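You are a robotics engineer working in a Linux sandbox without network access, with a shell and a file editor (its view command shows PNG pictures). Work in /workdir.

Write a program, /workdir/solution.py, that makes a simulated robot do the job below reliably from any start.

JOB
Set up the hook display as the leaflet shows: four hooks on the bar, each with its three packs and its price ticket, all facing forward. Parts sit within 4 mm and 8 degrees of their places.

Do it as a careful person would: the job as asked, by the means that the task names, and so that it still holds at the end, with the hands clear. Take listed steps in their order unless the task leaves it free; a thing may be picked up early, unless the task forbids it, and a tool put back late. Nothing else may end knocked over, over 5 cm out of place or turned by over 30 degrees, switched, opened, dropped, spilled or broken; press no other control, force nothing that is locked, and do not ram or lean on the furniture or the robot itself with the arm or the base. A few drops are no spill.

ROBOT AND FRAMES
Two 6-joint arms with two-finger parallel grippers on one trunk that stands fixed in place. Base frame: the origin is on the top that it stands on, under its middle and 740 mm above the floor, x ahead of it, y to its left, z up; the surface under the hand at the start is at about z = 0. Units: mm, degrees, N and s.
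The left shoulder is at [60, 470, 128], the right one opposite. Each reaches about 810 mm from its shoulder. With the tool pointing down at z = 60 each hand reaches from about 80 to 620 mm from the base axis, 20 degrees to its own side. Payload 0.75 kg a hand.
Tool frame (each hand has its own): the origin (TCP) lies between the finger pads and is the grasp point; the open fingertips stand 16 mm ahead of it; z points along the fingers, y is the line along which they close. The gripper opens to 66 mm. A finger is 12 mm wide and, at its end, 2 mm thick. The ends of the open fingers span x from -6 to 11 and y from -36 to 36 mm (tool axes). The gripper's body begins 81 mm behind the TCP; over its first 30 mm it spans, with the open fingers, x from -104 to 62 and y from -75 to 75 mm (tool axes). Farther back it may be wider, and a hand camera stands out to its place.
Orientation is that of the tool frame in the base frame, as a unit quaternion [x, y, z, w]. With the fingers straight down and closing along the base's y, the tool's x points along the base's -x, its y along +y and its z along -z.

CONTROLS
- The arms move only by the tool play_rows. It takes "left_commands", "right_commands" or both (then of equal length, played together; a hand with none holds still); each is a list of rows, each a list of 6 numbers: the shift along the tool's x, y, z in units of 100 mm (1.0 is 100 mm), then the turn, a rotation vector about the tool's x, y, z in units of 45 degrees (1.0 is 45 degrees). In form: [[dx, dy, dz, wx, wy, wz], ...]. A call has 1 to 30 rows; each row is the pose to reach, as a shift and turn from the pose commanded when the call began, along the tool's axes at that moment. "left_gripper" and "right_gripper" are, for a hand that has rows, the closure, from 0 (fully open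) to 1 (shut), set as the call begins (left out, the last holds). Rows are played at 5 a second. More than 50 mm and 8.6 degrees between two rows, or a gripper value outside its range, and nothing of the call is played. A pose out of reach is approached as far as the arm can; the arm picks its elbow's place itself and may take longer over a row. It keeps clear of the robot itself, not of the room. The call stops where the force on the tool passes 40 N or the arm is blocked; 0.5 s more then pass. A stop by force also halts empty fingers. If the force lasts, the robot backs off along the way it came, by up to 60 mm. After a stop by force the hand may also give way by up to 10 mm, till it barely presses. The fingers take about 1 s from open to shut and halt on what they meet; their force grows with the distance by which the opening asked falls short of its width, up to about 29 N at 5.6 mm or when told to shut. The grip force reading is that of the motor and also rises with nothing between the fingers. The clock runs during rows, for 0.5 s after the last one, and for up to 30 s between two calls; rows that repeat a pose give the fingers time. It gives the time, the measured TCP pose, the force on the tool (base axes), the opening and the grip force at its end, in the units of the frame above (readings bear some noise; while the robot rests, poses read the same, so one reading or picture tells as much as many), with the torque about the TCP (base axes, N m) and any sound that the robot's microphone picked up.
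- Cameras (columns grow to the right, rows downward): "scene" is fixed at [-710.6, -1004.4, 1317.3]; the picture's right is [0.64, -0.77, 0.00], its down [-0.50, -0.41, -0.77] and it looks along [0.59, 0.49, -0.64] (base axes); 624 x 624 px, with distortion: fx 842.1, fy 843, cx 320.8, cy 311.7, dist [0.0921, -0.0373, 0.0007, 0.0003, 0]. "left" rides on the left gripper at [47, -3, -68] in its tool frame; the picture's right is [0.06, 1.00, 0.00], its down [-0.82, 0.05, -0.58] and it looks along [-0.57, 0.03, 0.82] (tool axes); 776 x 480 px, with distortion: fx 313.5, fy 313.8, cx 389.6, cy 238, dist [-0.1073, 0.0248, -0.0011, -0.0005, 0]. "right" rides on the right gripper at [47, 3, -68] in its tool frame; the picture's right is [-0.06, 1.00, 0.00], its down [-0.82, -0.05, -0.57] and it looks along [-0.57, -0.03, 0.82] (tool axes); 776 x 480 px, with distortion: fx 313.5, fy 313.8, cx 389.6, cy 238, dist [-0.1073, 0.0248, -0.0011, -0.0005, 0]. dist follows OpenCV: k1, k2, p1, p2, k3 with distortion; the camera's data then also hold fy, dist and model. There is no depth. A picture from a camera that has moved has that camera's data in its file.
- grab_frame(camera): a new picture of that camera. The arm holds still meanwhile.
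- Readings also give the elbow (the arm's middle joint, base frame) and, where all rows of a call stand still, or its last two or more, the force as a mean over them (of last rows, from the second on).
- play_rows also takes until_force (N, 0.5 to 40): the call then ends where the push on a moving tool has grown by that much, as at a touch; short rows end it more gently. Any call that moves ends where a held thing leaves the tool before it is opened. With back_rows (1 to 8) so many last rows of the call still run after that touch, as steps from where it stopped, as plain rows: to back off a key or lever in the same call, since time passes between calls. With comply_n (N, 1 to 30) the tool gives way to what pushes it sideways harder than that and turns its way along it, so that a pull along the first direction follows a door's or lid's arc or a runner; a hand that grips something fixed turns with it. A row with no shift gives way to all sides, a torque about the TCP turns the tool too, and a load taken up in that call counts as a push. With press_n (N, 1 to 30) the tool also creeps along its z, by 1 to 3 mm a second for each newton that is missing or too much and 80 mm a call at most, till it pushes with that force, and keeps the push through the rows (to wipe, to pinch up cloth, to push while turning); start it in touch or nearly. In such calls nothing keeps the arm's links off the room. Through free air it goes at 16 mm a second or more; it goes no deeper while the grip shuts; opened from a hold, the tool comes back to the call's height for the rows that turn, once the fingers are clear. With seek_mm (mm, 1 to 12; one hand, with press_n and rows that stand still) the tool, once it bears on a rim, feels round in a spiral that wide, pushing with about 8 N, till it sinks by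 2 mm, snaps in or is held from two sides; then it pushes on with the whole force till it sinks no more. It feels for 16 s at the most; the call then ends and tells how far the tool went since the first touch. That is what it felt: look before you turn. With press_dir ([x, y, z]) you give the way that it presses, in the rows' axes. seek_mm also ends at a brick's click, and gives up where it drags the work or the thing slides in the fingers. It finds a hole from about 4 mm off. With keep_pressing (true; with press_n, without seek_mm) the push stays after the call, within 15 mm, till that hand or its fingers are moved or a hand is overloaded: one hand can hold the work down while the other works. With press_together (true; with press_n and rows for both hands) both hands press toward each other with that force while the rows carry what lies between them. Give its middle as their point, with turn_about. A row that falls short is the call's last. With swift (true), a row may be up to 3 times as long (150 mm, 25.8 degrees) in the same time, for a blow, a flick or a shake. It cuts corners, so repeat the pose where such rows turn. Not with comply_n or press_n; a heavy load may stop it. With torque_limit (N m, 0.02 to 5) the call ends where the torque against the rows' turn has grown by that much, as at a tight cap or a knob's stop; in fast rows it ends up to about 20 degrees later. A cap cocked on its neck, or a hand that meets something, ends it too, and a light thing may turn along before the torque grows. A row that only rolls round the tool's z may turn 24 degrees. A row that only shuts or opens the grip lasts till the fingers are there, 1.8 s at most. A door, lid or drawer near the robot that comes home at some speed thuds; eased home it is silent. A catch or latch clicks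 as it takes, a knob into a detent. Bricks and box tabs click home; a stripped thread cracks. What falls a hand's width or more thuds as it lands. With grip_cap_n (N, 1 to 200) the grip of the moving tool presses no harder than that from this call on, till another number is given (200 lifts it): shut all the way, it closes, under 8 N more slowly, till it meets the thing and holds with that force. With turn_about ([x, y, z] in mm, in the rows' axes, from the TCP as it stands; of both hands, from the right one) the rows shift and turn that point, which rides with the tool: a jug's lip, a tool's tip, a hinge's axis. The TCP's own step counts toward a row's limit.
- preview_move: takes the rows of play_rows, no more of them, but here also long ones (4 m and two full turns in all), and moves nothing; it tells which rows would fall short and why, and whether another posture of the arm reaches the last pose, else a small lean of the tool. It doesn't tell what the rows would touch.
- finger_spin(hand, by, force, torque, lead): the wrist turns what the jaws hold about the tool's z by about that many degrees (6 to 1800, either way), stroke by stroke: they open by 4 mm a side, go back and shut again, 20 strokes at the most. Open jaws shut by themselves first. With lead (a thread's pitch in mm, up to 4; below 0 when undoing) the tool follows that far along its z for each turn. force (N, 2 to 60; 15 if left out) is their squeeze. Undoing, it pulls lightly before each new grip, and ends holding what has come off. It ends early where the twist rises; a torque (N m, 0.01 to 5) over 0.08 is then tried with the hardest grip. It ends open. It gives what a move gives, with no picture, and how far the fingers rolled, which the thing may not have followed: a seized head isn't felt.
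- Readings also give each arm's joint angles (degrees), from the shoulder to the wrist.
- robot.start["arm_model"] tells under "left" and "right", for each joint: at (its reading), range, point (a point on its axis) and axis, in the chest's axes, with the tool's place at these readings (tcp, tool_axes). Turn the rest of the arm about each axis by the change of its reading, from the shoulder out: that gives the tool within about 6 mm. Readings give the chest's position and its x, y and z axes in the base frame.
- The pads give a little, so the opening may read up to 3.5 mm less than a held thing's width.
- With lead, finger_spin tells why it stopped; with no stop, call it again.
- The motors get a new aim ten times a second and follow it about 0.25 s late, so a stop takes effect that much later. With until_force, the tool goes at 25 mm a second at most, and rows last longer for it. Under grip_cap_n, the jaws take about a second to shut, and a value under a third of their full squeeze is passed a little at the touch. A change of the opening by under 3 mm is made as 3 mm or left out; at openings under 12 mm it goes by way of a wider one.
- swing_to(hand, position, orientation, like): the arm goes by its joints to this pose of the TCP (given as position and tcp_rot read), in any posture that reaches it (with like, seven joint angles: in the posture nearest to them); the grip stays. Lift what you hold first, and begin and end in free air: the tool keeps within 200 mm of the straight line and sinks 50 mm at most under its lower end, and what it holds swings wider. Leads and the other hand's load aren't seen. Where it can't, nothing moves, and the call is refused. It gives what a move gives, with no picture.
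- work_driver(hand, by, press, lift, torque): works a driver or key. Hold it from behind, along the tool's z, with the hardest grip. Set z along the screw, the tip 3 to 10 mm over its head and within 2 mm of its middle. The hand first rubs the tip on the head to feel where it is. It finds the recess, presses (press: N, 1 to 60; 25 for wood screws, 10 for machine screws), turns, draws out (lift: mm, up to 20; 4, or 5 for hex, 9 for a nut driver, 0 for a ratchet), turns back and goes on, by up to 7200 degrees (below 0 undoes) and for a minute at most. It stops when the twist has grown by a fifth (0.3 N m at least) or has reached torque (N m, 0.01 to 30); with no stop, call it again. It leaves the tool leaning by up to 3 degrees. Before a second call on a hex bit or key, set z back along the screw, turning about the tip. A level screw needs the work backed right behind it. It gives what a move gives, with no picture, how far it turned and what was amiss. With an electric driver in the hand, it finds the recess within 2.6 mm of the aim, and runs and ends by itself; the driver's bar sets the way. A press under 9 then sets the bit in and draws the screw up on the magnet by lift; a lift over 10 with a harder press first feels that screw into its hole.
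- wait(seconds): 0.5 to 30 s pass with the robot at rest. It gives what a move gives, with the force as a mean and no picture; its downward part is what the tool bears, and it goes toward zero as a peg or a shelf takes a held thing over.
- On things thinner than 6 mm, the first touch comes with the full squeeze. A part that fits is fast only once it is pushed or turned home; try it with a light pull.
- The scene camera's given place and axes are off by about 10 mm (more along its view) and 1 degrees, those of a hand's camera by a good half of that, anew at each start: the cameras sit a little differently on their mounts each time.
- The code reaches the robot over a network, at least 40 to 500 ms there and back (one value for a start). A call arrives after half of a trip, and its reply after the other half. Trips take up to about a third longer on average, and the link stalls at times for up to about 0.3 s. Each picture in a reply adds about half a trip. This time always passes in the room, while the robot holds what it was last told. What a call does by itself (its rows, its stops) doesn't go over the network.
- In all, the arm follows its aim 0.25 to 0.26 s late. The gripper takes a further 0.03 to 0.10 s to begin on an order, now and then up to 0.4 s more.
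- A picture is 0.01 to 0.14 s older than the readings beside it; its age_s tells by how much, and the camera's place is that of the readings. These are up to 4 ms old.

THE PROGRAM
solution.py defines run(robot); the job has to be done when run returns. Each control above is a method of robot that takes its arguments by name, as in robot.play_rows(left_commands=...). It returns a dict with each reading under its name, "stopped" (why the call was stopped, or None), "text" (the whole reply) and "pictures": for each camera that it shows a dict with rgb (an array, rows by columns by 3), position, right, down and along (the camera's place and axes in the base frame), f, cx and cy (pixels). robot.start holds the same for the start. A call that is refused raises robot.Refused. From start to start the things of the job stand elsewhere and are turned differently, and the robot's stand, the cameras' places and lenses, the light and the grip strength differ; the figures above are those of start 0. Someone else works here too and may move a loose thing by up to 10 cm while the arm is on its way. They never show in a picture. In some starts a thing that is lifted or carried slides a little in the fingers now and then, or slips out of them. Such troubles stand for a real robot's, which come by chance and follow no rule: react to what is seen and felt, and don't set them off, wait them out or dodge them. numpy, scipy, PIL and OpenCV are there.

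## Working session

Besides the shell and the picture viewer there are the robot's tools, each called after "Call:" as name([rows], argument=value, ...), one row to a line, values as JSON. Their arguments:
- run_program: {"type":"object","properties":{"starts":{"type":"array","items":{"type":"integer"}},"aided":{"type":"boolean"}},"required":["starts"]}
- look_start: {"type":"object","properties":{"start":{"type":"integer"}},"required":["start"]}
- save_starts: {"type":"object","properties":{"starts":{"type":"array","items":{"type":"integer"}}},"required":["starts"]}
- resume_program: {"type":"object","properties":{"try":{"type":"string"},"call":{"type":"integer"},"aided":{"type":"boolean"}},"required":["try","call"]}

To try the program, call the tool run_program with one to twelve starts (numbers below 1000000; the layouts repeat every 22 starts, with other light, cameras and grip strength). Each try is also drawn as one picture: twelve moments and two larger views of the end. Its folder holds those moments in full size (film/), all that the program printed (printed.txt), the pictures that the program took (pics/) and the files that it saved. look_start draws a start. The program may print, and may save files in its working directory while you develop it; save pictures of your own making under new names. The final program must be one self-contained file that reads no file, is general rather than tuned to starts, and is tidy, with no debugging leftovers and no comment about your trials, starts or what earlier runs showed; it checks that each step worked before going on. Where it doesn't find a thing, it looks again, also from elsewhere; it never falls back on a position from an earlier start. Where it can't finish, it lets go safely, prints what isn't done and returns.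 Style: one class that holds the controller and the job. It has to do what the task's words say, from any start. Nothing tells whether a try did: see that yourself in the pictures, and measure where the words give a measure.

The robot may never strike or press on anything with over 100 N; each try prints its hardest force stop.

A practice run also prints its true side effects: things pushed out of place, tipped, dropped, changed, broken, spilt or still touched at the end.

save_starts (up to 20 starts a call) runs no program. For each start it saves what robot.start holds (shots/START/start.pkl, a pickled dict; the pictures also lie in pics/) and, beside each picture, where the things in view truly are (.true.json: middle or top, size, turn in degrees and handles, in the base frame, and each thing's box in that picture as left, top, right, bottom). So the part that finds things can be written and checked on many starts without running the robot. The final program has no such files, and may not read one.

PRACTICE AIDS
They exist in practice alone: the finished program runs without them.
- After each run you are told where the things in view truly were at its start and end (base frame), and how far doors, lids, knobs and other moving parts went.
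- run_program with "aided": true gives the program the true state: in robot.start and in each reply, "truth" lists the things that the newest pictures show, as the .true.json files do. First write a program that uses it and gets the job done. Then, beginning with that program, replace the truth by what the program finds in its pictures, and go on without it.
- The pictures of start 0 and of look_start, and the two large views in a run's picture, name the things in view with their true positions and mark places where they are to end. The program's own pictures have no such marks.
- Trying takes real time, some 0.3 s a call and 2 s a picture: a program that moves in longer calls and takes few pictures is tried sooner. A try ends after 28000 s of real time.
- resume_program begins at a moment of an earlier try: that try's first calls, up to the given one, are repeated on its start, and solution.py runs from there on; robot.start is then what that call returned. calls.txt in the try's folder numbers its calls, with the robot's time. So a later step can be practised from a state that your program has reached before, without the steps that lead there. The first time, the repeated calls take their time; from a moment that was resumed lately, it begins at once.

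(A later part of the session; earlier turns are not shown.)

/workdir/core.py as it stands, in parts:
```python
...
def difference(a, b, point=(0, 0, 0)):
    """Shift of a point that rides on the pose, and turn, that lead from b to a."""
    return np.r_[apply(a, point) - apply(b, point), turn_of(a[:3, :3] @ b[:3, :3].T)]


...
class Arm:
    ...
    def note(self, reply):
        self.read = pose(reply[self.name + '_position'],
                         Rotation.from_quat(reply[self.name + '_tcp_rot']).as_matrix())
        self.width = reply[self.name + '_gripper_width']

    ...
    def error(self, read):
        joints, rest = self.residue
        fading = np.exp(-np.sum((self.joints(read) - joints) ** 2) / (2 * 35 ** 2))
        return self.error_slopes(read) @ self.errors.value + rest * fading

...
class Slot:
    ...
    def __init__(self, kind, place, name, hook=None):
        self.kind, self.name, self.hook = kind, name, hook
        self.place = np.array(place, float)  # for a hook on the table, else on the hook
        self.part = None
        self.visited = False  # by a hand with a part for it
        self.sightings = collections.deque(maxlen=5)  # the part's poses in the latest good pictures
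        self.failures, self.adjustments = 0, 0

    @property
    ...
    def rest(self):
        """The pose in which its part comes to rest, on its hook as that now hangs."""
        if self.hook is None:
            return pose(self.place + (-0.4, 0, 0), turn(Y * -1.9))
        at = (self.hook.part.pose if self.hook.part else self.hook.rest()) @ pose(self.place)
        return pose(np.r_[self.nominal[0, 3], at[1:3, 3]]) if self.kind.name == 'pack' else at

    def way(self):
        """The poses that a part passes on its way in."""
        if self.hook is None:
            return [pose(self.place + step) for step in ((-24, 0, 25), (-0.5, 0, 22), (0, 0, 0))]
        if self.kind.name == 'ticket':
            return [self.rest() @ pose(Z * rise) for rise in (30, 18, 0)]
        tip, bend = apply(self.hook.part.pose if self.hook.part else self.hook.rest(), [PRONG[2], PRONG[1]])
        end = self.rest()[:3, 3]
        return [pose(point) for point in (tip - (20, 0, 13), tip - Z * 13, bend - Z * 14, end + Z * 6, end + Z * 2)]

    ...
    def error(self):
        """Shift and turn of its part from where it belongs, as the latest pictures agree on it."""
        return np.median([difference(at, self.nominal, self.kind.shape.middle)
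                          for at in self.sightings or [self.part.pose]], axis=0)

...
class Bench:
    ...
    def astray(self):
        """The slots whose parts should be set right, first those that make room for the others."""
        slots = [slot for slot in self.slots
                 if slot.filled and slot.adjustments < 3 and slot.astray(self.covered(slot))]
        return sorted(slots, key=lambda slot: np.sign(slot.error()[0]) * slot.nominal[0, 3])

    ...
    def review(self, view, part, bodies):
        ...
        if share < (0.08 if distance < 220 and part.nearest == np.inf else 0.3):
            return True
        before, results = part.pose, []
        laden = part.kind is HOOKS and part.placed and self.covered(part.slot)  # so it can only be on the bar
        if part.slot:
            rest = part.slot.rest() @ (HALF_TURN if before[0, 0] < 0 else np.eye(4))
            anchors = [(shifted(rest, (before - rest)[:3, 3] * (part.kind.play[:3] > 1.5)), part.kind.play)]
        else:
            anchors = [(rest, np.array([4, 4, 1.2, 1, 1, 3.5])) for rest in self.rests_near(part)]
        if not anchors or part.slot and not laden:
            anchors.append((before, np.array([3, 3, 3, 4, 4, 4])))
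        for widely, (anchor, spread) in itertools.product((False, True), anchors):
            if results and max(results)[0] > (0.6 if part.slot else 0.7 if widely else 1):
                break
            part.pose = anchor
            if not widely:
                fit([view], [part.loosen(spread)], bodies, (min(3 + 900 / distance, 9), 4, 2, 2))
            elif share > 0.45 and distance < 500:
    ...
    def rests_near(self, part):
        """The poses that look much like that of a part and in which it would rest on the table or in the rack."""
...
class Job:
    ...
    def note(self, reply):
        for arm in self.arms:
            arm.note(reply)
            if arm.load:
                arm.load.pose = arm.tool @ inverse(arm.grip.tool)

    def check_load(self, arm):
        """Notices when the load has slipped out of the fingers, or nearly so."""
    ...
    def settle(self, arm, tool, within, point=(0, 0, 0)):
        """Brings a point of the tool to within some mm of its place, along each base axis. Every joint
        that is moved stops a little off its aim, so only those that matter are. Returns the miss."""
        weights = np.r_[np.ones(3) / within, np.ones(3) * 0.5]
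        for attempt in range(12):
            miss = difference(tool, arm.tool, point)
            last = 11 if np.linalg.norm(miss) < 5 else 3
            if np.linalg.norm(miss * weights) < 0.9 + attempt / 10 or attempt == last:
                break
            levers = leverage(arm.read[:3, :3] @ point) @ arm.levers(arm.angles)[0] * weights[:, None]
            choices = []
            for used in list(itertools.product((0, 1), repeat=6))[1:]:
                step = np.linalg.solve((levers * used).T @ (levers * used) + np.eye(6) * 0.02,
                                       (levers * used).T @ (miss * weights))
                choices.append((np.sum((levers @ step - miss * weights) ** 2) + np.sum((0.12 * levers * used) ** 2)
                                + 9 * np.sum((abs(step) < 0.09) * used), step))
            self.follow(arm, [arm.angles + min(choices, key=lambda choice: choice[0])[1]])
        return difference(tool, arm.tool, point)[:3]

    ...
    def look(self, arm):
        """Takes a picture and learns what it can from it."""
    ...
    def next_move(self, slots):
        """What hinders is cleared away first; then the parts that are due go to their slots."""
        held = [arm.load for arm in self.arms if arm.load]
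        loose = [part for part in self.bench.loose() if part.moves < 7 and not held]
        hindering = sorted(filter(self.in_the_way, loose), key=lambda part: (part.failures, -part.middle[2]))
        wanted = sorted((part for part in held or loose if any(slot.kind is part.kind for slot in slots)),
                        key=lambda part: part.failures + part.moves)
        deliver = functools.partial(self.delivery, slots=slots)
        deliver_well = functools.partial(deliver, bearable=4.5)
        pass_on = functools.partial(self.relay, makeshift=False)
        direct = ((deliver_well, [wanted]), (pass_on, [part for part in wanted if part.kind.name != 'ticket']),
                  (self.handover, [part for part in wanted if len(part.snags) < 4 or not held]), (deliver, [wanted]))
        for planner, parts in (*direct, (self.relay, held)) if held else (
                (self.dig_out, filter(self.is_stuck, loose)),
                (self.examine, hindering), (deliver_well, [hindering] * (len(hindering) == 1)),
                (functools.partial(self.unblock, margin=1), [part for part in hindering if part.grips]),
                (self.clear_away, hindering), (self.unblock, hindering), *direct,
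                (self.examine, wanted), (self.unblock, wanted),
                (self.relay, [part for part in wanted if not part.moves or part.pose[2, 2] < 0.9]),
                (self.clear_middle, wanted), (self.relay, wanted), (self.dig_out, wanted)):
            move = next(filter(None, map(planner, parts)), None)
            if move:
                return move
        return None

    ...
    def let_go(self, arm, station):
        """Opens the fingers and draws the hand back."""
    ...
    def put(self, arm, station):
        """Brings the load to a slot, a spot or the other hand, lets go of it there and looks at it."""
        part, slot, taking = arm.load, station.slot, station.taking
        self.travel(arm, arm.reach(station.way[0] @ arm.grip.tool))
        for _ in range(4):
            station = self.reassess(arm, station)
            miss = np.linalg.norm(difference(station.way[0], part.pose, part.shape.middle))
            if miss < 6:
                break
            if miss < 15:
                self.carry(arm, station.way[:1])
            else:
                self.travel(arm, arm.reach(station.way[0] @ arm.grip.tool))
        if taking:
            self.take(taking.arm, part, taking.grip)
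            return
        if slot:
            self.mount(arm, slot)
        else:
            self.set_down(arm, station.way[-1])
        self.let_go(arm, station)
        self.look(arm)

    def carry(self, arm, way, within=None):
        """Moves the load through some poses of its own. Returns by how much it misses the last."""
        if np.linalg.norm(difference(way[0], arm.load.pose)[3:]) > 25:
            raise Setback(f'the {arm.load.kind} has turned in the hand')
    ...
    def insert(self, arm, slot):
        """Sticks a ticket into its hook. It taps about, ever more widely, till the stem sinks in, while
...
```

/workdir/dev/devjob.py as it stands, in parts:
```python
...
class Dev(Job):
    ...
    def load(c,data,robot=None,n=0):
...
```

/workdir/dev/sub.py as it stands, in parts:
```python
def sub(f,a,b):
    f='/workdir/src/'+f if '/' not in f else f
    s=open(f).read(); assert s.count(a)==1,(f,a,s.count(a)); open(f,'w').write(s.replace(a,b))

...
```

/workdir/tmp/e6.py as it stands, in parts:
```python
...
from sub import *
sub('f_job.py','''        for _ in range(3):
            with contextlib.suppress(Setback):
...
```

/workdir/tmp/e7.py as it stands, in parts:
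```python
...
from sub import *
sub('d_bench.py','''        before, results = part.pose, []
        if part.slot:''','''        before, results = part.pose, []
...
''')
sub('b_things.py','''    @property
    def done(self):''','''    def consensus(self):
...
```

```bash
cd /workdir; cat src/e_plan.py
```

```text
# ------------------------------------------------------------------------------------- planning

class Station:
    """A place where a part is taken up, put down or handed over, with the part's poses on the way there."""

    def __init__(self, shape, way, bodies, slot=None, cost=0, taking=None, allowance=0):
        self.shape, self.way, self.bodies, self.slot = shape, way, bodies, slot
        self.cost, self.allowance = cost, allowance
        self.taking = taking  # the other hand's move
        self.strain, self.access = functools.cache(self.strain), functools.cache(self.access)

    def rooms(self):
        """The surroundings, and the part by itself."""
        return Room(self.bodies, self.allowance), Room([Body(self.shape, self.way[-1])])

    def strain(self, arm, grip):
        """A quick measure of how near the arm would come to its limits."""
        ends = [arm.joints(at @ grip.tool) for at in (self.way[0], self.way[-1])]
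        slack, elbow = min(map(arm.slack, ends)), min(joints[2] for joints in ends)
        return max(1 - slack / 14, 0) + max(2 - elbow / 18, 0) ** 2 if slack > -6 else np.inf

    def access(self, arm, grip, needed=2.0):
        """What the lack of room costs, and the tool's pose from which the open hand comes in."""
        tool = self.way[-1] @ grip.tool
        held = self.sweep(arm, [at @ grip.tool for at in self.way[::-1]], grip.width, self.rooms[0], needed)
        if held >= 0:
            for far, back in itertools.product((48, 28), (-tool[:3, 2], unit(Z - tool[:3, 2]), Z)):
                outside = shifted(tool, back * far)
                empty = self.sweep(arm, [tool, outside], grip.opening, self.rooms[0], needed)
                if empty >= 0 and self.frees([tool, outside], grip.opening, needed):
                    return 2.5 * (1 - min(held, empty)) ** 2 + (48 - far) / 40, outside
        return np.inf, None

    def way_in(self, arm, grip):
        """That pose, or None; once the move is under way, less room will do."""
        return next((outside for needed in (2.0, -1.0)
                     if (outside := self.access(arm, grip, needed)[1]) is not None), None)

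    def frees(self, tools, width, needed):
        """Whether the open hand passes the part along some poses."""
        return all(self.rooms[1].clear(hand(tool, width), needed) for tool in stepped(tools, 10))

    def admits(self, arm, tool):
        """Whether the arm, from its elbow to the middle line of its hand, fits at a pose."""
        return (arm.slack(arm.joints(tool) * [1, 1, 1, 1, 1, 0]) > -4
                and self.rooms[0].clear([(SPINE, tool)] + arm.links(tool, 0)[3:], -1))

    def rate(self, arm, grip, worst=-np.inf):
        """A measure, in mm, of the room that a grip leaves; below zero where there is none. It is
        not worked out in full if it is below some worst value."""
        tool, least, lacking = self.way[-1] @ grip.tool, 13.0, 0.0
        worth = penalty = -0.1 * grip.skew - 2 * max(grip.skew - grip.hold.skew, 0)
        for at in (tool, self.way[0] @ grip.tool, shifted(tool, tool[:3, 2] * -28)):
            if penalty < -30 or at is not tool and worth < worst:
                return worth - 1000
            links, slack = arm.links(at, grip.opening), arm.slack(arm.joints(arm.reading_for(at)))
            gaps = [distance for distance, _ in self.rooms[0].gaps(links, 13)] + [4 * slack - 3]
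            if at is tool:
                gaps += [4 * distance - 5 for distance, body in self.rooms[1].gaps(links[:3], 4.5) if body]
            least, lacking = min(least, *gaps), lacking + sum(min(distance, 0) for distance in gaps)
            worth = least + 0.3 * lacking + penalty
        return worth

    def polish(self, arm, grip, step, dice):
        """The rating of the best grip found within some degrees of a given one, and that grip."""
        best = self.rate(arm, grip)
        for _ in range(25):
            tried = grip.hold.grip(np.clip(grip.shares + dice.normal(size=3) * step / 25, 0, 1),
                                   turn(dice.normal(size=3) * step) @ grip.tool[:3, :3])
            if (worth := self.rate(arm, tried, best)) > best:
                best, grip = worth, tried
        return best, grip

    def improvise(self, arm, holds, dice):
        """Searches all ways to pinch the part for those that leave an arm the most room."""
        found = []
        for axes in Rotation.random(9000, rng=dice).as_matrix():
            hold, shares = holds[dice.integers(len(holds))], dice.uniform(size=3)
            if len(found) < 2400 and self.way[-1][2, :3] @ axes[:, 2] < 0 and \
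                    self.admits(arm, self.way[-1] @ hold.grip(shares, axes).tool):
                grips = [hold.grip(shares, axes @ turn(Z * roll)) for roll in range(0, 360, 20)]
                found += [(self.rate(arm, grip, -60), grip) for grip in grips]
        for count, step in ((24, 7), (12, 4), (8, 4), (6, 2.5), (6, 1.2)):
            found = [self.polish(arm, grip, step, dice)
                     for _, grip in sorted(found, key=lambda entry: -entry[0])[:count]]
        return [grip for worth, grip in found if worth > -12]

    @staticmethod
    def sweep(arm, tools, width, room, needed):
        """The room that the arm has along some poses: 1 is ample, below 0 too little."""
        least, before = 11.0, None
        for tool in stepped(tools, 17):
            joints = arm.reach(tool, needed)
            if joints is None or before is not None and abs(joints - before).max() > 20:
                return -1
            least, before = room.clearance(arm.links(tool, width), least), joints
            if least < needed:
                return -1
        return (least - needed) / (11 - needed)


def way_up(part, bodies, rise=Z * 25):
    """The poses by which a part comes free of some bodies, from the last one back to where it is;
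    None if it is caught in the stand."""
    if part.slot:
        way = part.slot.way()
        return [shifted(part.pose, (at - way[-1])[:3, 3]) for at in way]
    room = Room(bodies)
    needed = min(room.clearance([(part.shape, part.pose)], 5) - 1.5, 3)
    sideways = [turn(Z * (bearing(part.pose[:3, 0]) + a)) @ X * far
                for far in (12, 40, 80, 130) for a in (0, 180, 45, -45, 90, -90, 135, -135)]
    for steps in [[rise]] + [[step + Z * 25, step + Z * 9, (unit(step) + Z) * 9] for step in sideways]:
        way = [shifted(part.pose, step) for step in steps] + [part.pose]
        if all(room.clear([(part.shape, at)], max(min(needed + 0.5 * (at - part.pose)[2, 3], -1), needed))
               for at in stepped(way, 8)[:-1]):
            return way
    way = [shifted(part.pose, rise), part.pose]
    return None if any(body.shape is STAND for _, body in room.gaps([(part.shape, way[0])], 0) if body) else way


Move = collections.namedtuple('Move', 'cost arm part grip stations')  # the first station is its goal


def feasible(moves, most=None, spent=frozenset()):
    """Yields the moves that can be made, with their full cost, roughly from the cheapest on. It tries
    so many at the most, and none whose goal is spent."""
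    bounds = [move.cost + sum(s.strain(move.arm, move.grip) for s in move.stations) for move in moves]
    for k in itertools.islice((k for k in np.argsort(bounds) if spent.isdisjoint(moves[k].stations)), most):
        move, cost = moves[k], bounds[k]
        for station in move.stations:
            if cost < np.inf:
                cost += station.access(move.arm, move.grip)[0]
        if cost < np.inf:
            yield move._replace(cost=cost)


def cheapest(moves, among=8):
    return min(itertools.islice(feasible(moves), among), key=lambda move: move.cost, default=None)


def travel_length(a, b):
    """About how far the hand goes between two sets of joint angles."""
    return np.linalg.norm((a - b) * [9, 9, 7, 4, 5, 4], axis=-1)


def detours(arm, start, goal, dice):
    """Joint angles by way of which a route may lead."""
    nodes = []
    for end in (start, goal):
        tool = arm.frames(end)[5]
        inward = unit((arm.shoulder - tool[:3, 3]) * [1, 1, 0])
        steps = [Z * up + back for up in (50, 110, 170) for back in (0, 70 * inward)]
        steps += [-70 * X, -70 * X + 90 * Z, -80 * tool[:3, 2]]
        nodes += [arm.joints(shifted(tool, step)) for step in steps]
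        nodes += [end - [0, back, 0, 0, 0, 0] for back in (12, 30)]
    for share in dice.uniform(size=30):
        nodes.append(np.clip(start + (goal - start) * share + dice.normal(size=6) * [18, 12, 16, 20, 18, 25]
                             - [0, 18, 0, 0, 0, 0], *arm.limits.T))
    return [joints for joints in nodes if arm.slack(joints) >= 0]


def height(placed):
    """How high the hand and its load are, up to where nothing is in their way."""
    return min(lowest(placed[:-4]), HEADROOM)


def escape(arm, joints, room, dice, margin, climb):
    """Joint angles that lead in small steps out of a tight place, always toward more room. If they
    are to climb above the loose things, each dead end adds to an urge to get away from that place."""
    def cramp(tool):
        joints = arm.joints(tool)
        slack, placed = arm.slack(joints), arm.laden(joints)
        if slack < min(arm.slack(path[0]), 0) or abs(joints - path[-1]).max() > 15:
            return np.inf
        return (sum((24 - distance) ** 4 for distance, _ in room.gaps(placed, 24)) / 2000 - climb * height(placed)
                - urge * np.linalg.norm((placed[0][1] - start)[:3, 3]))

    path, start, step, above, urge = [joints], arm.laden(joints)[0][1], np.r_[Z, 0, 0, 0], climb > 0.2, 0
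    for _ in range(32 if above else 24):
        tool, placed = arm.frames(path[-1])[5], arm.laden(path[-1])
        if room.clear(placed, margin) and (not above or height(placed) == HEADROOM):
            break
        for scatter in (0.8, 0.4, 0.2):
            steps = unit(np.vstack([step, step + dice.normal(size=(12, 6)) * scatter]))
            tools = [nudged(tool, step * [14, 14, 14, 3, 3, 3], tool[:3, 3]) for step in steps]
            best = np.argmin(cramps := [cramp(at) for at in tools])
            step = steps[best]
        if cramps[best] < cramp(tool):
            path.append(arm.joints(tools[best]))
        elif above:
            urge = min(urge + 0.08, 0.4)
    return path


def connect(arm, start, goal, room, dice, margin):
    """Joint angles that lead to a goal clear of everything, and above the loose things if that can
    be; None if none are found."""
    def passable(i, j):
        count = int(lengths[i, j] / (1.5 * margin)) + 1
        for share in sorted(np.arange(1, count + 1) / count, key=lambda s: s * 7.3 % 1):
            joints = nodes[i] + (nodes[j] - nodes[i]) * share
            placed = arm.laden(joints)
            needed = min(margin, *(at_ends - 1.5 + 0.1 * travel_length(joints, nodes[:2])))
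            if height(placed) < min(heights[i], heights[j]) - 12 or not room.clear(placed, needed):
                return False
        return True

    nodes = np.array([start, goal] + detours(arm, start, goal, dice))
    placings = [arm.laden(joints) for joints in nodes]
    at_ends = np.array([room.clearance(placed, 30) for placed in placings[:2]])
    keep = [k for k, placed in enumerate(placings) if k < 2 or room.clear(placed, margin)]
    nodes, heights = nodes[keep], np.array([height(placings[k]) for k in keep])
    places = np.array([placings[k][-5][1][:2, 3] for k in keep])
    low = np.minimum((HEADROOM - heights) / 40, 2)
    lengths = travel_length(nodes[:, None], nodes[None])
    costs = lengths + 90 + 1.5 * (low[:, None] + low) * np.linalg.norm(places[:, None] - places, axis=2)
    checked = set()
    for _ in range(60):
        previous = dijkstra(costs, indices=1, return_predecessors=True)[1]
        if previous[0] < 0:
            break
        path = [0]
        while path[-1] != 1:
            path.append(previous[path[-1]])
        for i, j in zip(path, path[1:]):
            if (i, j) not in checked and not passable(i, j):
                costs[i, j] = costs[j, i] = np.inf
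                break
            checked.add((i, j))
        else:
            return list(nodes[path[1:]])
    return None


def route(arm, start, goal, room, dice):
    """The same, begun and ended in small steps where there is little room."""
    for margin, climb in ((20, 0.05), (12, 0.1), (20, 0.3), (12, 0.3), (6, 0.3)):
        out, back = (escape(arm, end, room, dice, 9 + 30 * climb, climb) for end in (start, goal))
        middle = connect(arm, out[-1], back[-1], room, dice, margin)
        if middle is not None:
            return out[1:] + middle + back[-2::-1]
    return None
```

```bash
cd /workdir; ls runs/052_start163 | head; grep -rl "leant" runs/05[2-4]* --include=* 2>/dev/null | head; grep -rh "leant" runs/05[3-4]*/printed.txt | head -3; cat runs/052_start163/printed.txt | sort | uniq -c | sort -rn | head
```

```text
calls.txt
film
film.png
pics
printed.txt
solution.py
runs/054_start163/out.pkl
     45 Setback: the fingers missed a hook.
      4 Setback: the right arm was stopped.
      1 Setback: the right arm is not where it was sent.
      1 Setback: the hand no longer fits at a hook.
      1 Setback: a hook does not show clearly.
      1 Not done: hook 3, red pack 1, yellow pack 1, red pack 2, yellow pack 2, red pack 3, yellow pack 3, red ticket.
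```

```bash
cd /workdir; python - <<'E'
import pickle
o=pickle.load(open('runs/054_start163/out.pkl','rb'))
print(type(o))
def show(x,d=0):
    if isinstance(x,dict):
        for k,v in x.items():
            if k=='text': print(v)
            elif isinstance(v,(dict,list)) and k not in('pictures','truth'): show(v,d+1)
    elif isinstance(x,(list,tuple)):
        for v in x: show(v,d+1)
show(o)
E
```

```text
<class 'list'>
t: 684.3
left_position: [259.6, 479.2, 331.3]
left_tcp_rot: [-0.001, 0.996, 0.001, 0.087]
left_contact_force: [2.4, 0.4, 2.2]
left_wrist_torque: [0.01, -0.03, -0.03]
left_gripper_width: 38.7
left_gripper_force: 0.1
left_joint angles: [-3.1, -32.7, 0.0, 100.1, 0.4, 102.6, -2.9]
left_elbow: [-51.8, 464.0, 413.0]
right_position: [506.3, -73.1, 15.9]
right_tcp_rot: [0.738, -0.594, -0.284, -0.149]
right_contact_force: [2.5, 0.7, -1.0]
right_wrist_torque: [-0.05, 0.03, 0.07]
right_gripper_width: 26.7
right_gripper_force: 0.0
right_joint angles: [30.0, 55.3, 0.0, 49.2, 38.7, 74.6, -82.7]
right_elbow: [303.0, -330.1, 250.1]
right joints allow a turn about the tool's z of: [250.0, -90.0]
the right forearm leant on something, up to 5 N
chest position: [-0.0, 0.1, 127.9]
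chest axes: [[1.0, 0.0, 0.0], [0.0, 1.0, 0.0], [0.0, 0.0, 1.0]]
taken
taken
taken
```

```bash
cd /workdir; cat src/b_arm.py; ls -d runs/02[4-9]* runs/030* runs/048*; for d in runs/02[4-9]* runs/030* runs/048*; do echo "== $d"; tail -c 1500 $d/printed.txt; done
```

```text
# ----------------------------------------------------------------------------------------- arms

class Estimate:
    """Unknown numbers that are learnt from linear measurements (a Kalman filter)."""

    def __init__(self, value, spread):
        self.value, self.doubt = np.array(value, float), np.diag(np.square(spread, dtype=float))

    def learn(self, slopes, measured, noise):
        gain = np.linalg.solve(slopes @ self.doubt @ slopes.T + noise, slopes @ self.doubt).T
        self.value = self.value + gain @ (measured - slopes @ self.value)
        self.doubt = self.doubt - gain @ slopes @ self.doubt


def camera_pose(picture):
    """The pose of a hand's camera, turned so that its picture is upright."""
    axes = np.array([picture['right'], picture['down'], picture['along']]).T * [-1, -1, 1]
    return pose(picture['position'], Rotation.from_matrix(axes).as_matrix())


class Arm:
    """What is known of one arm: kinematics, errors of its readings, friction, camera and load.

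    Its joints are waist, shoulder, elbow, forearm roll, wrist pitch and wrist roll.
    """

    def __init__(self, name, start):
        model = start['arm_model'][name]
        chest = np.array(start['chest position'])
        self.name = name
        self.shoulder, elbow, wrist = np.array(model['point'])[[1, 3, 5]] + chest
        self.side = np.sign(self.shoulder[1])
        self.upper, self.fore = np.linalg.norm(elbow - self.shoulder), np.linalg.norm(wrist - elbow)
        self.hand = np.linalg.norm(model['tcp'] + chest - wrist)
        self.note(start)
        crook = self.angles[1] - model['at'][1]
        self.limits = (np.array(model['range'], float)[[0, 1, 3, 4, 5, 6]] + [11, -11]
                       + np.array([0, crook, -crook, 0, 0, 0])[:, None])
        self.limits[1, 1] += 8
        self.limits[2, 0], self.limits[4, 0] = 15, 14
        self.forget_errors()
        self.misses = np.inf  # pictures in a row that should have shown the stand, but did not
        self.lag = Estimate(np.r_[np.zeros(6), 0, 1, 0.5, 0.5, 0.2, 0, 0.28, 0.18, 0.4, 0.1, 0.1, 0.27,
                                  0, 0.44, 0, 0.1, 0, 0, np.zeros(6)],
                            np.repeat([0.15, 0.2, 0.08, 0.05, 0], 6))
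        self.lose_aim()
        self.stated_mount = inverse(self.read) @ camera_pose(start['pictures'][name])
        self.mount = self.stated_mount
        self.gains = View(start['pictures'][name]).white_balance()
        self.parked = self.joints(pose((260, self.side * 480, 330), pointing(0, 10)))
        self.away = False  # from that parking place
        self.overviews = [pose((x, self.side * y, 330), pointing(self.side * heading, 8))
                          for x, y, heading in ((190, 210, -40), (160, 90, -15), (250, 330, -65))]
        self.view = None  # its latest picture
        self.load, self.grip = None, None  # the part that it holds, and how

    def note(self, reply):
        self.read = pose(reply[self.name + '_position'],
                         Rotation.from_quat(reply[self.name + '_tcp_rot']).as_matrix())
        self.width = reply[self.name + '_gripper_width']

    def joints(self, tool):
        """Joint angles with the elbow up and the wrist bent down; out of reach, a straight arm."""
        wrist = tool[:3, 3] - tool[:3, 2] * self.hand - self.shoulder
        cosine = (wrist @ wrist - self.upper ** 2 - self.fore ** 2) / (2 * self.upper * self.fore)
        bend = math.acos(min(max(cosine, -1), 1))
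        waist = math.atan2(wrist[1], wrist[0])
        lean = (math.atan2(math.hypot(wrist[0], wrist[1]), wrist[2])
                - math.atan2(self.fore * math.sin(bend), self.upper + self.fore * math.cos(bend)))
        cw, sw, cp, sp = math.cos(waist), math.sin(waist), math.cos(lean + bend), math.sin(lean + bend)
        local = np.array([[cp * cw, cp * sw, -sp], [-sw, cw, 0], [sp * cw, sp * sw, cp]]) @ tool[:3, :3]
        return np.degrees([waist, lean, bend, math.atan2(local[1, 2], local[0, 2]),
                           math.acos(min(max(local[2, 2], -1), 1)), math.atan2(local[2, 1], -local[2, 0])])

    def frames(self, joints):
        """The pose of each link, at its near end, and that of the tool."""
        frames, at = [], pose(self.shoulder)
        for axis, by, length in zip(JOINT_AXES, joints, (0, self.upper, self.fore, 0, self.hand, 0)):
            frames.append(at @ pose(rotation=turn(axis * by)))
            at = shifted(frames[-1], frames[-1][:3, 2] * length)
        return np.array(frames)

    def slack(self, joints):
        """Degrees to the nearest end of a joint's range."""
        return min((joints - self.limits[:, 0]).min(), (self.limits[:, 1] - joints).min())

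    def levers(self, joints):
        """How the tool moves for a degree of each joint, and a measure of each joint's load."""
        frames = self.frames(joints)
        points, axes = frames[:, :3, 3], np.einsum('kij,kj->ki', frames[:, :3, :3], JOINT_AXES)
        masses = np.array([(points[1] + points[2]) / 2, (points[2] + points[4]) / 2, (points[4] + points[5]) / 2])
        carried = np.array([[1, 1, 1], [1, 1, 1], [0, 1, 1], [0, 0, 1], [0, 0, 1], [0, 0, 0]])
        moments = np.cross(carried @ masses - carried.sum(1)[:, None] * points, -Z)
        return (np.vstack([np.radians(np.cross(axes, points[5] - points)).T, axes.T]),
                (moments * axes).sum(1) / [800, 800, 400, 100, 100, 100])

    def error_slopes(self, read):
        """How joint offsets, sag, and offsets of tool and base would move the tool."""
        levers, loads = self.levers(self.joints(read))
        return np.hstack([levers, (levers * loads)[:, [1, 2, 4]], np.kron(np.eye(2), read[:3, :3]),
                          leverage(read[:3, 3] - self.shoulder)])

    def error(self, read):
        joints, rest = self.residue
        fading = np.exp(-np.sum((self.joints(read) - joints) ** 2) / (2 * 35 ** 2))
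        return self.error_slopes(read) @ self.errors.value + rest * fading

    def truly(self, read):
        return nudged(read, self.error(read), read[:3, 3])

    def reading_for(self, tool):
        read = tool
        for _ in range(3):
            read = nudged(tool, -self.error(read), tool[:3, 3])
        return read

    @property
    def tool(self):
        return self.truly(self.read)

    @property
    def angles(self):
        return self.joints(self.read)

    def forget_errors(self):
        self.errors = Estimate(np.zeros(21), [1, 1, 1.5, 3, 3, 3, 0.5, 0.5, 0.5,
                                              3, 3, 3, 0.6, 0.6, 0.6, 7, 7, 3, 0.3, 0.3, 0.3])
        self.residue, self.misses = (np.zeros(6), np.zeros(6)), 0

    def calibrate(self, tool, doubt):
        """Learns from the tool's true pose, as a picture showed it."""
        slopes, measured = self.error_slopes(self.read), difference(tool, self.read)
        self.errors.learn(slopes, measured, 4 * doubt + np.diag([0.8] * 3 + [0.15] * 3) ** 2)
        self.residue = self.angles, measured - slopes @ self.errors.value

    def lag_slopes(self, joints, ways):
        """Terms of the angle between each joint and its command after a move these ways: offset,
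        sag, friction, and friction under load."""
        loads = self.levers(joints)[1]
        return np.hstack([np.diag(term) for term in (np.ones(6), loads, -ways, -ways * abs(loads))])

    def command(self, joints, ways):
        """The pose to command so that the joints, in spite of sag and friction, get there."""
        return self.frames(joints - self.lag_slopes(joints, ways) @ self.lag.value[:-6])[5]

    def learn_lag(self, ways):
        """Learns those terms from where a move ended, and the error of the commanded pose as tracked here."""
        joints = self.angles
        levers, surprise = self.levers(joints)[0], difference(self.command(joints, ways), self.aim)
        slopes = np.hstack([levers @ self.lag_slopes(joints, ways), leverage(self.read[:3, 3] - self.aim_pivot)])
        rounding = np.diag([0.3] * 3 + [0.06] * 3) ** 2
        stray = levers.T @ np.linalg.solve(levers @ levers.T + 20 * rounding, surprise)
        noise = np.where(ways != 0, 0.18, 0.8) ** 2 * (1 + (stray / 0.5) ** 2)
        self.lag.doubt[:6, :6] += np.eye(6) * 0.02 ** 2
        self.lag.learn(slopes, slopes @ self.lag.value + surprise, levers * noise @ levers.T + rounding)
        self.aim = nudged(self.aim, self.lag.value[-6:], self.aim_pivot)
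        self.lag.value[-6:] = 0

    def lose_aim(self):
        """Guesses the commanded pose anew, as at the start or after a call was cut short."""
        self.aim_pivot = self.read[:3, 3]
        self.lag.doubt[-6:], self.lag.doubt[:, -6:] = 0, 0
        self.lag.doubt[-6:, -6:] = np.diag([4, 4, 5, 0.7, 0.7, 0.5]) ** 2
        self.aim = self.command(self.angles, np.zeros(6))

    def reach(self, tool, slack=-1.0):
        """The joint readings that bring the tool truly to a pose, or None."""
        joints = self.joints(self.reading_for(tool))
        return joints if self.slack(joints) >= slack else None

    def links(self, tool, width):
        """The shapes of the fingers and of the hand, then of the four links behind it, with their poses."""
        return hand(tool, width) + list(zip((WRIST, CUFF, FOREARM, UPPER_ARM), self.frames(self.joints(tool))[4:0:-1]))

    def laden(self, joints):
        """The same at some joint readings, with the fingers as they are now, led by the load."""
        tool = self.truly(self.frames(joints)[5])
        load = [(self.load.shape, tool @ inverse(self.grip.tool))] if self.load else []
        return load + self.links(tool, self.width)

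    def riders(self):
        """What the camera sees of its own hand, with poses in the camera's frame."""
        return [(shape, inverse(self.mount) @ at) for shape, at in fingers(self.width) + [(YOKE, np.eye(4))]]

    def bodies(self):
        return [Body(*link) for link in self.laden(self.angles)]
runs/024_start10
runs/024_start11
runs/024_start3
runs/024_start7
runs/025_start0
runs/026_start1
runs/026_start11
runs/026_start15
runs/026_start16
runs/026_start19
runs/026_start3
runs/026_start4
runs/026_start7
runs/027_start19
runs/028_start3
runs/029_start3
runs/030_start3
runs/048_start19
== runs/024_start10
Not done: green pack 1.
== runs/024_start11
Setback: the fingers missed a hook.
Setback: the left arm stopped: stopped in row 5 (left hand): the force on the tool passed its limit at 40 N (the readings are from after the stop); the commanded pose is now the measured one.
Setback: the left arm stopped: stopped in row 5 (left hand): the force on the tool passed its limit at 43 N (the readings are from after the stop); the commanded pose is now the measured one.
Setback: a hook slipped out of the right hand.
Setback: a hook slipped out of the right hand.
Setback: a hook slipped out of the left hand.
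Setback: the fingers missed a hook.
Setback: the fingers missed a hook.
Setback: the fingers missed a hook.
Setback: the fingers missed a hook.
Setback: a hook does not show clearly.
Setback: a blue pack slipped out of the left hand.
Setback: the left arm stopped: stopped in row 13 (left hand): the held thing left the tool; the commanded pose is now the measured one.
Not done: hook 3, red pack 1, green pack 2, red pack 2, red pack 3, red ticket.
== runs/024_start3
row 5 (left hand): the force on the tool passed its limit at 47 N (the readings are from after the stop); the commanded pose is now the measured one.
Setback: the left arm stopped: stopped in row 5 (left hand): the force on the tool passed its limit at 48 N (the readings are from after the stop); the commanded pose is now the measured one.
Setback: the left arm stopped: stopped in row 5 (left hand): the force on the tool passed its limit at 114 N (the readings are from after the stop); the commanded pose is now the measured one.
Setback: the left arm stopped: stopped in row 7 (left hand): the force on the tool passed its limit at 52 N (the readings are from after the stop); the commanded pose is now the measured one.
Setback: the left arm stopped: stopped in row 6 (left hand): the force on the tool passed its limit at 40 N (the readings are from after the stop); the commanded pose is now the measured one.
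Setback: the left arm stopped: stopped in row 6 (left hand): the force on the tool passed its limit at 40 N (the readings are from after the stop); the commanded pose is now the measured one.
Setback: the left arm stopped: stopped in row 4 (left hand): the force on the tool passed its limit at 46 N (the readings are from after the stop); the commanded pose is now the measured one.
Not done: hook 2, hook 3, green pack 1, blue pack 1, red pack 1, green pack 2, blue pack 2, red pack 2, green pack 3, blue pack 3, red pack 3, green ticket, blue ticket, red ticket, yellow ticket.
== runs/024_start7
.
Setback: the left arm stopped: stopped in row 2 (left hand): the force on the tool passed its limit at 48 N (the readings are from after the stop); the commanded pose is now the measured one.
Setback: the left arm stopped: stopped in row 2 (left hand): the force on the tool passed its limit at 50 N (the readings are from after the stop); the commanded pose is now the measured one.
Setback: the left arm stopped: stopped in row 3 (left hand): the force on the tool passed its limit at 43 N (the readings are from after the stop); the commanded pose is now the measured one.
Setback: the left arm stopped: stopped in row 2 (left hand): the force on the tool passed its limit at 46 N (the readings are from after the stop); the commanded pose is now the measured one.
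Setback: the left arm stopped: stopped in row 2 (left hand): the force on the tool passed its limit at 64 N (the readings are from after the stop); the commanded pose is now the measured one.
Setback: the left arm stopped: stopped in row 2 (left hand): the force on the tool passed its limit at 40 N (the readings are from after the stop); the commanded pose is now the measured one.
Setback: the left arm stopped: stopped in row 2 (left hand): the force on the tool passed its limit at 55 N (the readings are from after the stop); the commanded pose is now the measured one.
Not done: hook 1, green pack 1, green pack 2, green pack 3, blue pack 3, red pack 3, yellow pack 3, green ticket, blue ticket, red ticket, yellow ticket.
== runs/025_start0
== runs/026_start1
The display is set up.
== runs/026_start11
crash dev cap
== runs/026_start15
The display is set up.
== runs/026_start16
The display is set up.
== runs/026_start19
Not done: hook 1, hook 2, hook 3, hook 4, green pack 1, blue pack 1, red pack 1, yellow pack 1, gree
== runs/026_start3
crash dev cap
== runs/026_start4
The display is set up.
== runs/026_start7
The display is set up.
== runs/027_start19
[-0.9  0.4  0. ] [367.  152.2  45.3] [1.7, -1.9, 0.2]
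0 [366.5 152.   45.2] [9.6, -13.6, 0.5] 15.8
1 [365.9 152.   45. ] [16.6, -20.6, -0.8] 16.0
2 [365.5 151.7  45. ] [23.2, -25.3, 0.0] 16.2
the left arm was stopped
| true display hook [411.0, 134.0, 16.0] yaw 65.0 tilt 9
== runs/028_start3
[[ 25.4 162.6  10.7]
 [-48.4 210.   23.1]
 [-57.7 215.9  29. ]] [-24.1  66.8  37.5 -37.5  96.8 102.1]
[ 0.8 -0.5 -0. ] [476.2 151.6  27.8] [6.3, -3.8, -0.2]
0 [ 3.9 -8.9  6.3] [-8.9, 2.6, -0.3] 16.0 9.0
1 [ 11.2 -14.9   7.8] [-12.9, 2.1, 0.1] 16.0 4.0
2 [ 18.8 -20.8   6.4] [-9.2, 1.3, 0.4] 15.6 -5.0
3 [ 24.4 -24.4  25.5] [-12.9, 1.9, 3.7] 15.6 -8.0
4 [ 24.5 -24.   15.1] [-2.2, -1.6, 1.6] 16.0 -8.0
5 [ 22.4 -22.4   4.1] [2.1, -1.3, -0.2] 16.0 -6.0
6 [ 25.8 -24.5  21. ] [-11.6, 4.0, 3.0] 15.6 -9.0
7 [ 22.5 -24.   -0.4] [5.6, -2.2, 2.9] 15.6 -6.0
8 [ 23.8 -24.8  14.6] [-8.4, 4.1, 3.1] 15.6 -8.0
9 [ 23.2 -24.7  -0.6] [6.9, -2.2, 4.2] 15.6 -6.0
10 [ 23.7 -26.7  13.9] [-3.2, 1.1, 3.2] 15.6 -7.0
11 [ 23.  -28.5   6.7] [-0.5, -0.6, 1.5] 15.6 -6.0
12 [ 21.  -27.4  -0.4] [2.5, -1.2, 0.4] 15.6 -5.0
13 [ 23.7 -31.3  16.2] [-7.9, 4.5, 3.0] 15.6 -7.0
| true display hook [452.0, 145.0, 45.0] yaw -128.0 tilt 8 [[ 47.2 134.3  28.5]
 [-21.1 188.7  43.2]
 [-29.7 195.4  49.4]]
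== runs/029_start3
11 [ -0.1 177.7  28.7] [-8.4, 1.6, 0.7] 15.6
12 [  1.8 176.   27.6] [8.0, -4.5, -2.5] 15.6
13 [  9.8 176.5  28. ] [-8.9, 2.8, -0.2] 15.6
14 [  9.8 174.8  29.3] [-8.2, 2.8, -1.1] 15.6
15 [  9.6 173.   28.6] [-3.5, -0.1, -1.0] 15.6
16 [  9.4 170.4  28.1] [-1.0, 0.1, -1.1] 15.6
17 [  9.3 169.3  26.6] [-7.0, 1.1, -1.8] 15.6
the left arm is not where it was sent
| true display hook [490.0, 154.0, 32.0] yaw -105.0 tilt 12 [[ 93.4 158.4  12.3]
 [ 10.4 180.9  33.6]
 [  0.4 183.4  40.6]]
== runs/030_start3
11 [ -0.5 177.8  28. ] [-1.5, -0.8, 1.3] [0.03, 0.01, -0.01] [-20.5  68.3  33.9 -42.   88.1  89. ] [-0.3 -0.1  0.   0.  -0.1  0. ] [2.2 0.  7.1]
12 [  3.5 175.3  26.2] [1.7, -1.8, -1.4] [0.05, -0.01, -0.04] [-20.3  68.2  34.3 -42.   86.8  88. ] [-0.1  0.  -0.3 -0.3  0.3  0.1] [ 4.1 -2.7 20. ]
13 [  9.9 175.8  28. ] [1.3, -0.5, -1.2] [-0.03, 0.04, -0.15] [-19.7  68.1  34.1 -42.3  86.1  87.3] [-0.4  0.1 -0.  -0.2 -0.  -0.1] [ 5.5 -2.5 20. ]
14 [  9.7 172.9  23.7] [5.4, -2.7, 0.1] [0.08, -0.07, -0.12] [-19.7  68.1  35.2 -42.7  84.9  87. ] [ 0.1 -0.  -0.9 -0.   0.2 -0.7] [ 6.4 -0.7 21.2]
15 [  9.6 171.9  25. ] [-10.5, 2.8, -5.1] [-0.05, -0.3, -0.1] [-19.7  68.1  35.2 -42.7  84.9  86. ] [ 0.5 -0.1 -0.7 -0.3 -0.8 -0.5] [16.8  2.8 34.5]
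16 [  9.5 169.5  25.6] [-5.2, 0.7, -2.3] [-0.04, 0.04, -0.4] [-19.9  67.9  35.3 -42.7  84.6  85.5] [ 1.1 -0.1 -0.5 -0.5 -1.5 -0.8] [21.8  7.2 34.2]
17 [  9.6 168.1  26.6] [-12.7, 3.6, -4.6] [-0.05, -0.13, -0.37] [-19.8  67.3  36.3 -42.7  83.8  84.8] [ 1.5  0.2 -1.1 -0.7 -1.8 -0.8] [26.5  9.8 33.9]
the left arm is not where it was sent
18 [  9.5 166.8  27.1] [-28.5, 8.1, -1.7] [0.02, -0.29, -0.37] [-19.8  67.1  36.8 -42.8  83.5  84.1] [ 2.   0.2 -1.1 -0.8 -2.5 -0.8] [ 4.4 -0.2 17.7]
t: 349.4
left_position: [541.0, 153.4, 27.9]
left_tcp_rot: [0.692, 0.624, -0.336, 0.14]
left_contact_force: [-28.5, 8.1, -1.7]
left_wrist_torque: [0.02, -0.29, -0.37]
left_gripper_width: 15.6
left_gri
== runs/048_start19tail: cannot open 'runs/048_start19/printed.txt' for reading: No such file or directory
```

```bash
cd /workdir; cat > tmp/e1.py <<'E'
import sys; sys.path.insert(0,'dev')
from sub import sub, block
sub('d_bench.py', """            anchors = [(rest, np.array([4, 4, 1.2, 1, 1, 3.5])) for rest in self.rests_near(part)]
""", """            rests = sorted(self.rests_near(part), key=lambda rest: np.linalg.norm(difference(rest, before)))
            glimpse = share < 0.5 and part.trusted  # which cannot tell like ways of resting apart
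            anchors = [(rest, np.array([4, 4, 1.2, 1, 1, 3.5])) for rest in rests[:1 if glimpse else None]]
""")
sub('b_things.py', """        self.failures, self.adjustments = 0, 0
""", """        self.trim = 0.0  # how far beyond its place a pack is aimed, to make up for the last misses
        self.failures, self.adjustments = 0, 0
""")
sub('b_things.py', """        end = self.rest()[:3, 3]
""", """        end = self.rest()[:3, 3] + X * self.trim
""")
sub('f_job.py', """                        self.let_go(arm, station)
                self.look(arm)

    # ---""", """                        self.let_go(arm, station)
                self.look(arm)
                if slot.filled:
                    slot.trim = np.clip(slot.trim - 0.7 * slot.error()[0], -2.5, 2.5)

    # ---""")
sub('d_bench.py', "slot.adjustments < 3", "slot.adjustments < 4")
sub('f_job.py', "if part.moves < 7 and not held]", "if part.moves < 7 and len(part.snags) < 6 and not held]")
sub('b_arm.py', """        self.width = reply[self.name + '_gripper_width']
""", """        self.width = reply[self.name + '_gripper_width']
        self.leaning = [line for line in reply['text'].splitlines() if self.name in line and 'leant on' in line]
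""")
sub('f_job.py', """            arm.note(reply)
            if arm.load:
""", """            arm.note(reply)
            for line in arm.leaning:
                print(f'Warning: {line}.')
            if arm.load:
""")
sub('f_job.py', "0.9 + attempt / 10 or attempt == last:", "0.9 + attempt / 10 or attempt == last or arm.leaning:")
E
python tmp/e1.py && dev/build.sh && awk 'length>120' core.py; python -c "
import pickle; s=pickle.load(open('shots/157/start.pkl','rb')); print(list(s.keys())); print(s['text'][:200])"; sed -n 1,60p dev/dry.py
```

```text
['stopped', 'text', 't', 'left_position', 'left_tcp_rot', 'left_contact_force', 'left_wrist_torque', 'left_gripper_width', 'left_gripper_force', 'left_joint angles', 'left_elbow', 'right_position', 'right_tcp_rot', 'right_contact_force', 'right_wrist_torque', 'right_gripper_width', 'right_gripper_force', 'right_joint angles', 'right_elbow', 'chest position', 'chest axes', 'pictures', 'arm_model']
t: 0.0
left_position: [281.9, 63.8, 307.3]
left_tcp_rot: [0.002, 1.0, 0.009, -0.006]
left_contact_force: [-0.1, -0.2, 0.7]
left_wrist_torque: [-0.01, -0.01, 0.02]
left_gripper_width: 65.9
left_gripper
# dry.py layout [-v]: planner dry run on a surveyed state (no pictures, perfect motion)
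from devjob import *
import replay,glob
class Dry(Dev):
    def log(s,*a):
        s.lines.append(f'[c{time.process_time():.0f}] '+' '.join(map(str,a)))
        if '-v' in sys.argv: print(s.lines[-1],flush=True)
    def save(s,n): pass
    def survey(s): pass
    def play(s,arm,poses,**o): return {}
    def follow(s,arm,path,touching=False):
        arm.read=arm.frames(path[-1])[5]; s.rows+=len(path)+5
        if arm.load: arm.load.pose=arm.tool@inverse(arm.grip.tool)
    def set_fingers(s,arm,w,squeeze=200): arm.width=w or s.cur.least+1; s.rows+=8
    def look(s,arm):
        for p in s.bench.parts: p.seen=arm.view.number
        s.nl+=1; arm.view.located=True
        return arm.view
    def take(s,arm,part,grip): s.cur=grip; Job.take(s,arm,part,grip)
    def next_move(s,slots):
        open(f'tmp/dry_last{s.L}.pkl','wb').write(s.state())
        m=Dev.next_move(s,slots)
        if m is None and not any(a.load for a in s.arms): raise SystemExit
        if m is None: return m
        s.nm+=1; s.worst=max(s.worst,m.cost)
        if s.nm>48: raise SystemExit
        return m
    def grasp(s,arm,part,grip,outside): s.cur=grip; Job.grasp(s,arm,part,grip,outside)
    def drag(s,arm,part,grip,way):
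        s.cur=grip; Job.drag(s,arm,part,grip,way); arm.width=0
        p=Part(part.kind,nudged(way[1],np.r_[unit((way[2]-way[1])[:3,3])*10,Z*s.dice.uniform(-60,60)],way[1][:3,3])); p.doubt_left=0; p.front=3; s.bench.parts.append(p); s.log('DRAGGED MOVE')
    put=Job.put; settle=Job.settle; carry=Job.carry; lower=Job.lower
def state(L):
    import re
    for r in sorted(glob.glob('runs/0[2-9]*_start*'),reverse=True):
        if int(r.split('start')[1])%22==L and os.path.exists(r+'/log.txt'):
            t=open(r+'/log.txt').read(); m=re.search(r'^\[(\d+) [^\n]*\] MOVE',t,re.M)
            if m and 'ready True' in t:
                f=[f for f in replay.looks(r[5:]) if int(f[-8:-4])>int(m[1])]
                if f: return pickle.load(open(f[0],'rb'))[2]
    f=glob.glob(f'runs/01[34]_start{L+22}/st/surveyed.pkl')+[f'tmp/L{L}.pkl']
    return open(f[0],'rb').read()
def dry(L):
    s=Dry.load(state(L)); s.robot=replay.Fake(); s.rows=s.nl=s.nm=s.worst=0; s.lines=[]; s.L=L
    s.bench.steps=display_slots(s.bench.origin); s.bench.slots=sum(s.bench.steps,[])
    for p in s.bench.parts: p.searches=p.allowance=0; p.grips=[]
    s.dice=np.random.default_rng(int(os.environ.get('SEED',0)))
    try: s.work()
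    except (SystemExit,SystemError): pass
    open(f'tmp/dry{L}.txt','w').write('\n'.join(s.lines))
    print(L,'moves',s.nm,'rows',s.rows,'looks',s.nl,'cpu %.0f'%time.process_time(),'undone',[x.name for x in s.bench.slots if not x.filled][:3],'parts',len(s.bench.parts))
if __name__=='__main__': dry(int(sys.argv[1]))
```

```bash
cd /workdir; sed -i 's/    for p in s.bench.parts: p.searches=p.allowance=0; p.grips=\[\]/&\n    for a in s.arms: a.leaning=[]/' dev/dry.py; (timeout 300 python dev/dry.py 0 & timeout 300 python dev/dry.py 9; wait) 2>&1 | tail; cat tmp/q163.py
```

```text
0 moves 30 rows 4890 looks 188 cpu 43 undone [] parts 20
Setback: the right arm finds no clear route.
9 moves 30 rows 4807 looks 183 cpu 81 undone [] parts 20
import sys; sys.path.insert(0,'/workdir/dev')
from passive import *
d=Dev.load('tmp/p163.pkl'); j=Job.__new__(Job); vars(j).update(vars(d)); j.robot=replay.Fake()
o=pickle.load(open('/workdir/runs/054_start163/out.pkl','rb'))
arm=j.arms[1]; arm.note(o[0]); B=j.bench
print('errors',arm.errors.value); print('doubt',np.sqrt(np.diag(arm.errors.doubt)))
print('L errors',j.arms[0].errors.value)
print('angles',arm.angles,'true',arm.joints(arm.tool)); print('err',arm.error(arm.read)); print('tool',arm.tool[:3,3], apply(arm.tool,FINGERTIP))
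names='f f hand wrist cuff fore upper'.split()
def show(links,body,tag): print(tag,{n:round(float(gap(*l,body.shape,body.pose,40)),1) for n,l in zip(names,links)})
show(arm.links(arm.tool,26),B.stand,'model')
show(arm.links(arm.tool,26),B.fixtures['leaflet'],'leaflet')
T=Body(STAND,pose((435,-15,0)))
show(arm.links(arm.read,26),T,'read vs true stand')
show(arm.links(shifted(arm.tool,T.pose[:3,3]-B.origin),26),T,'true tool vs true stand')
print(B.fixtures['leaflet'].pose, B.leeway)
for p in B.parts:
    if p.kind is HOOKS: print(p.middle)
j.robot.pic=o[1]['pictures']['right']; v=locate(j,arm); print(v.located,v.jump)
```

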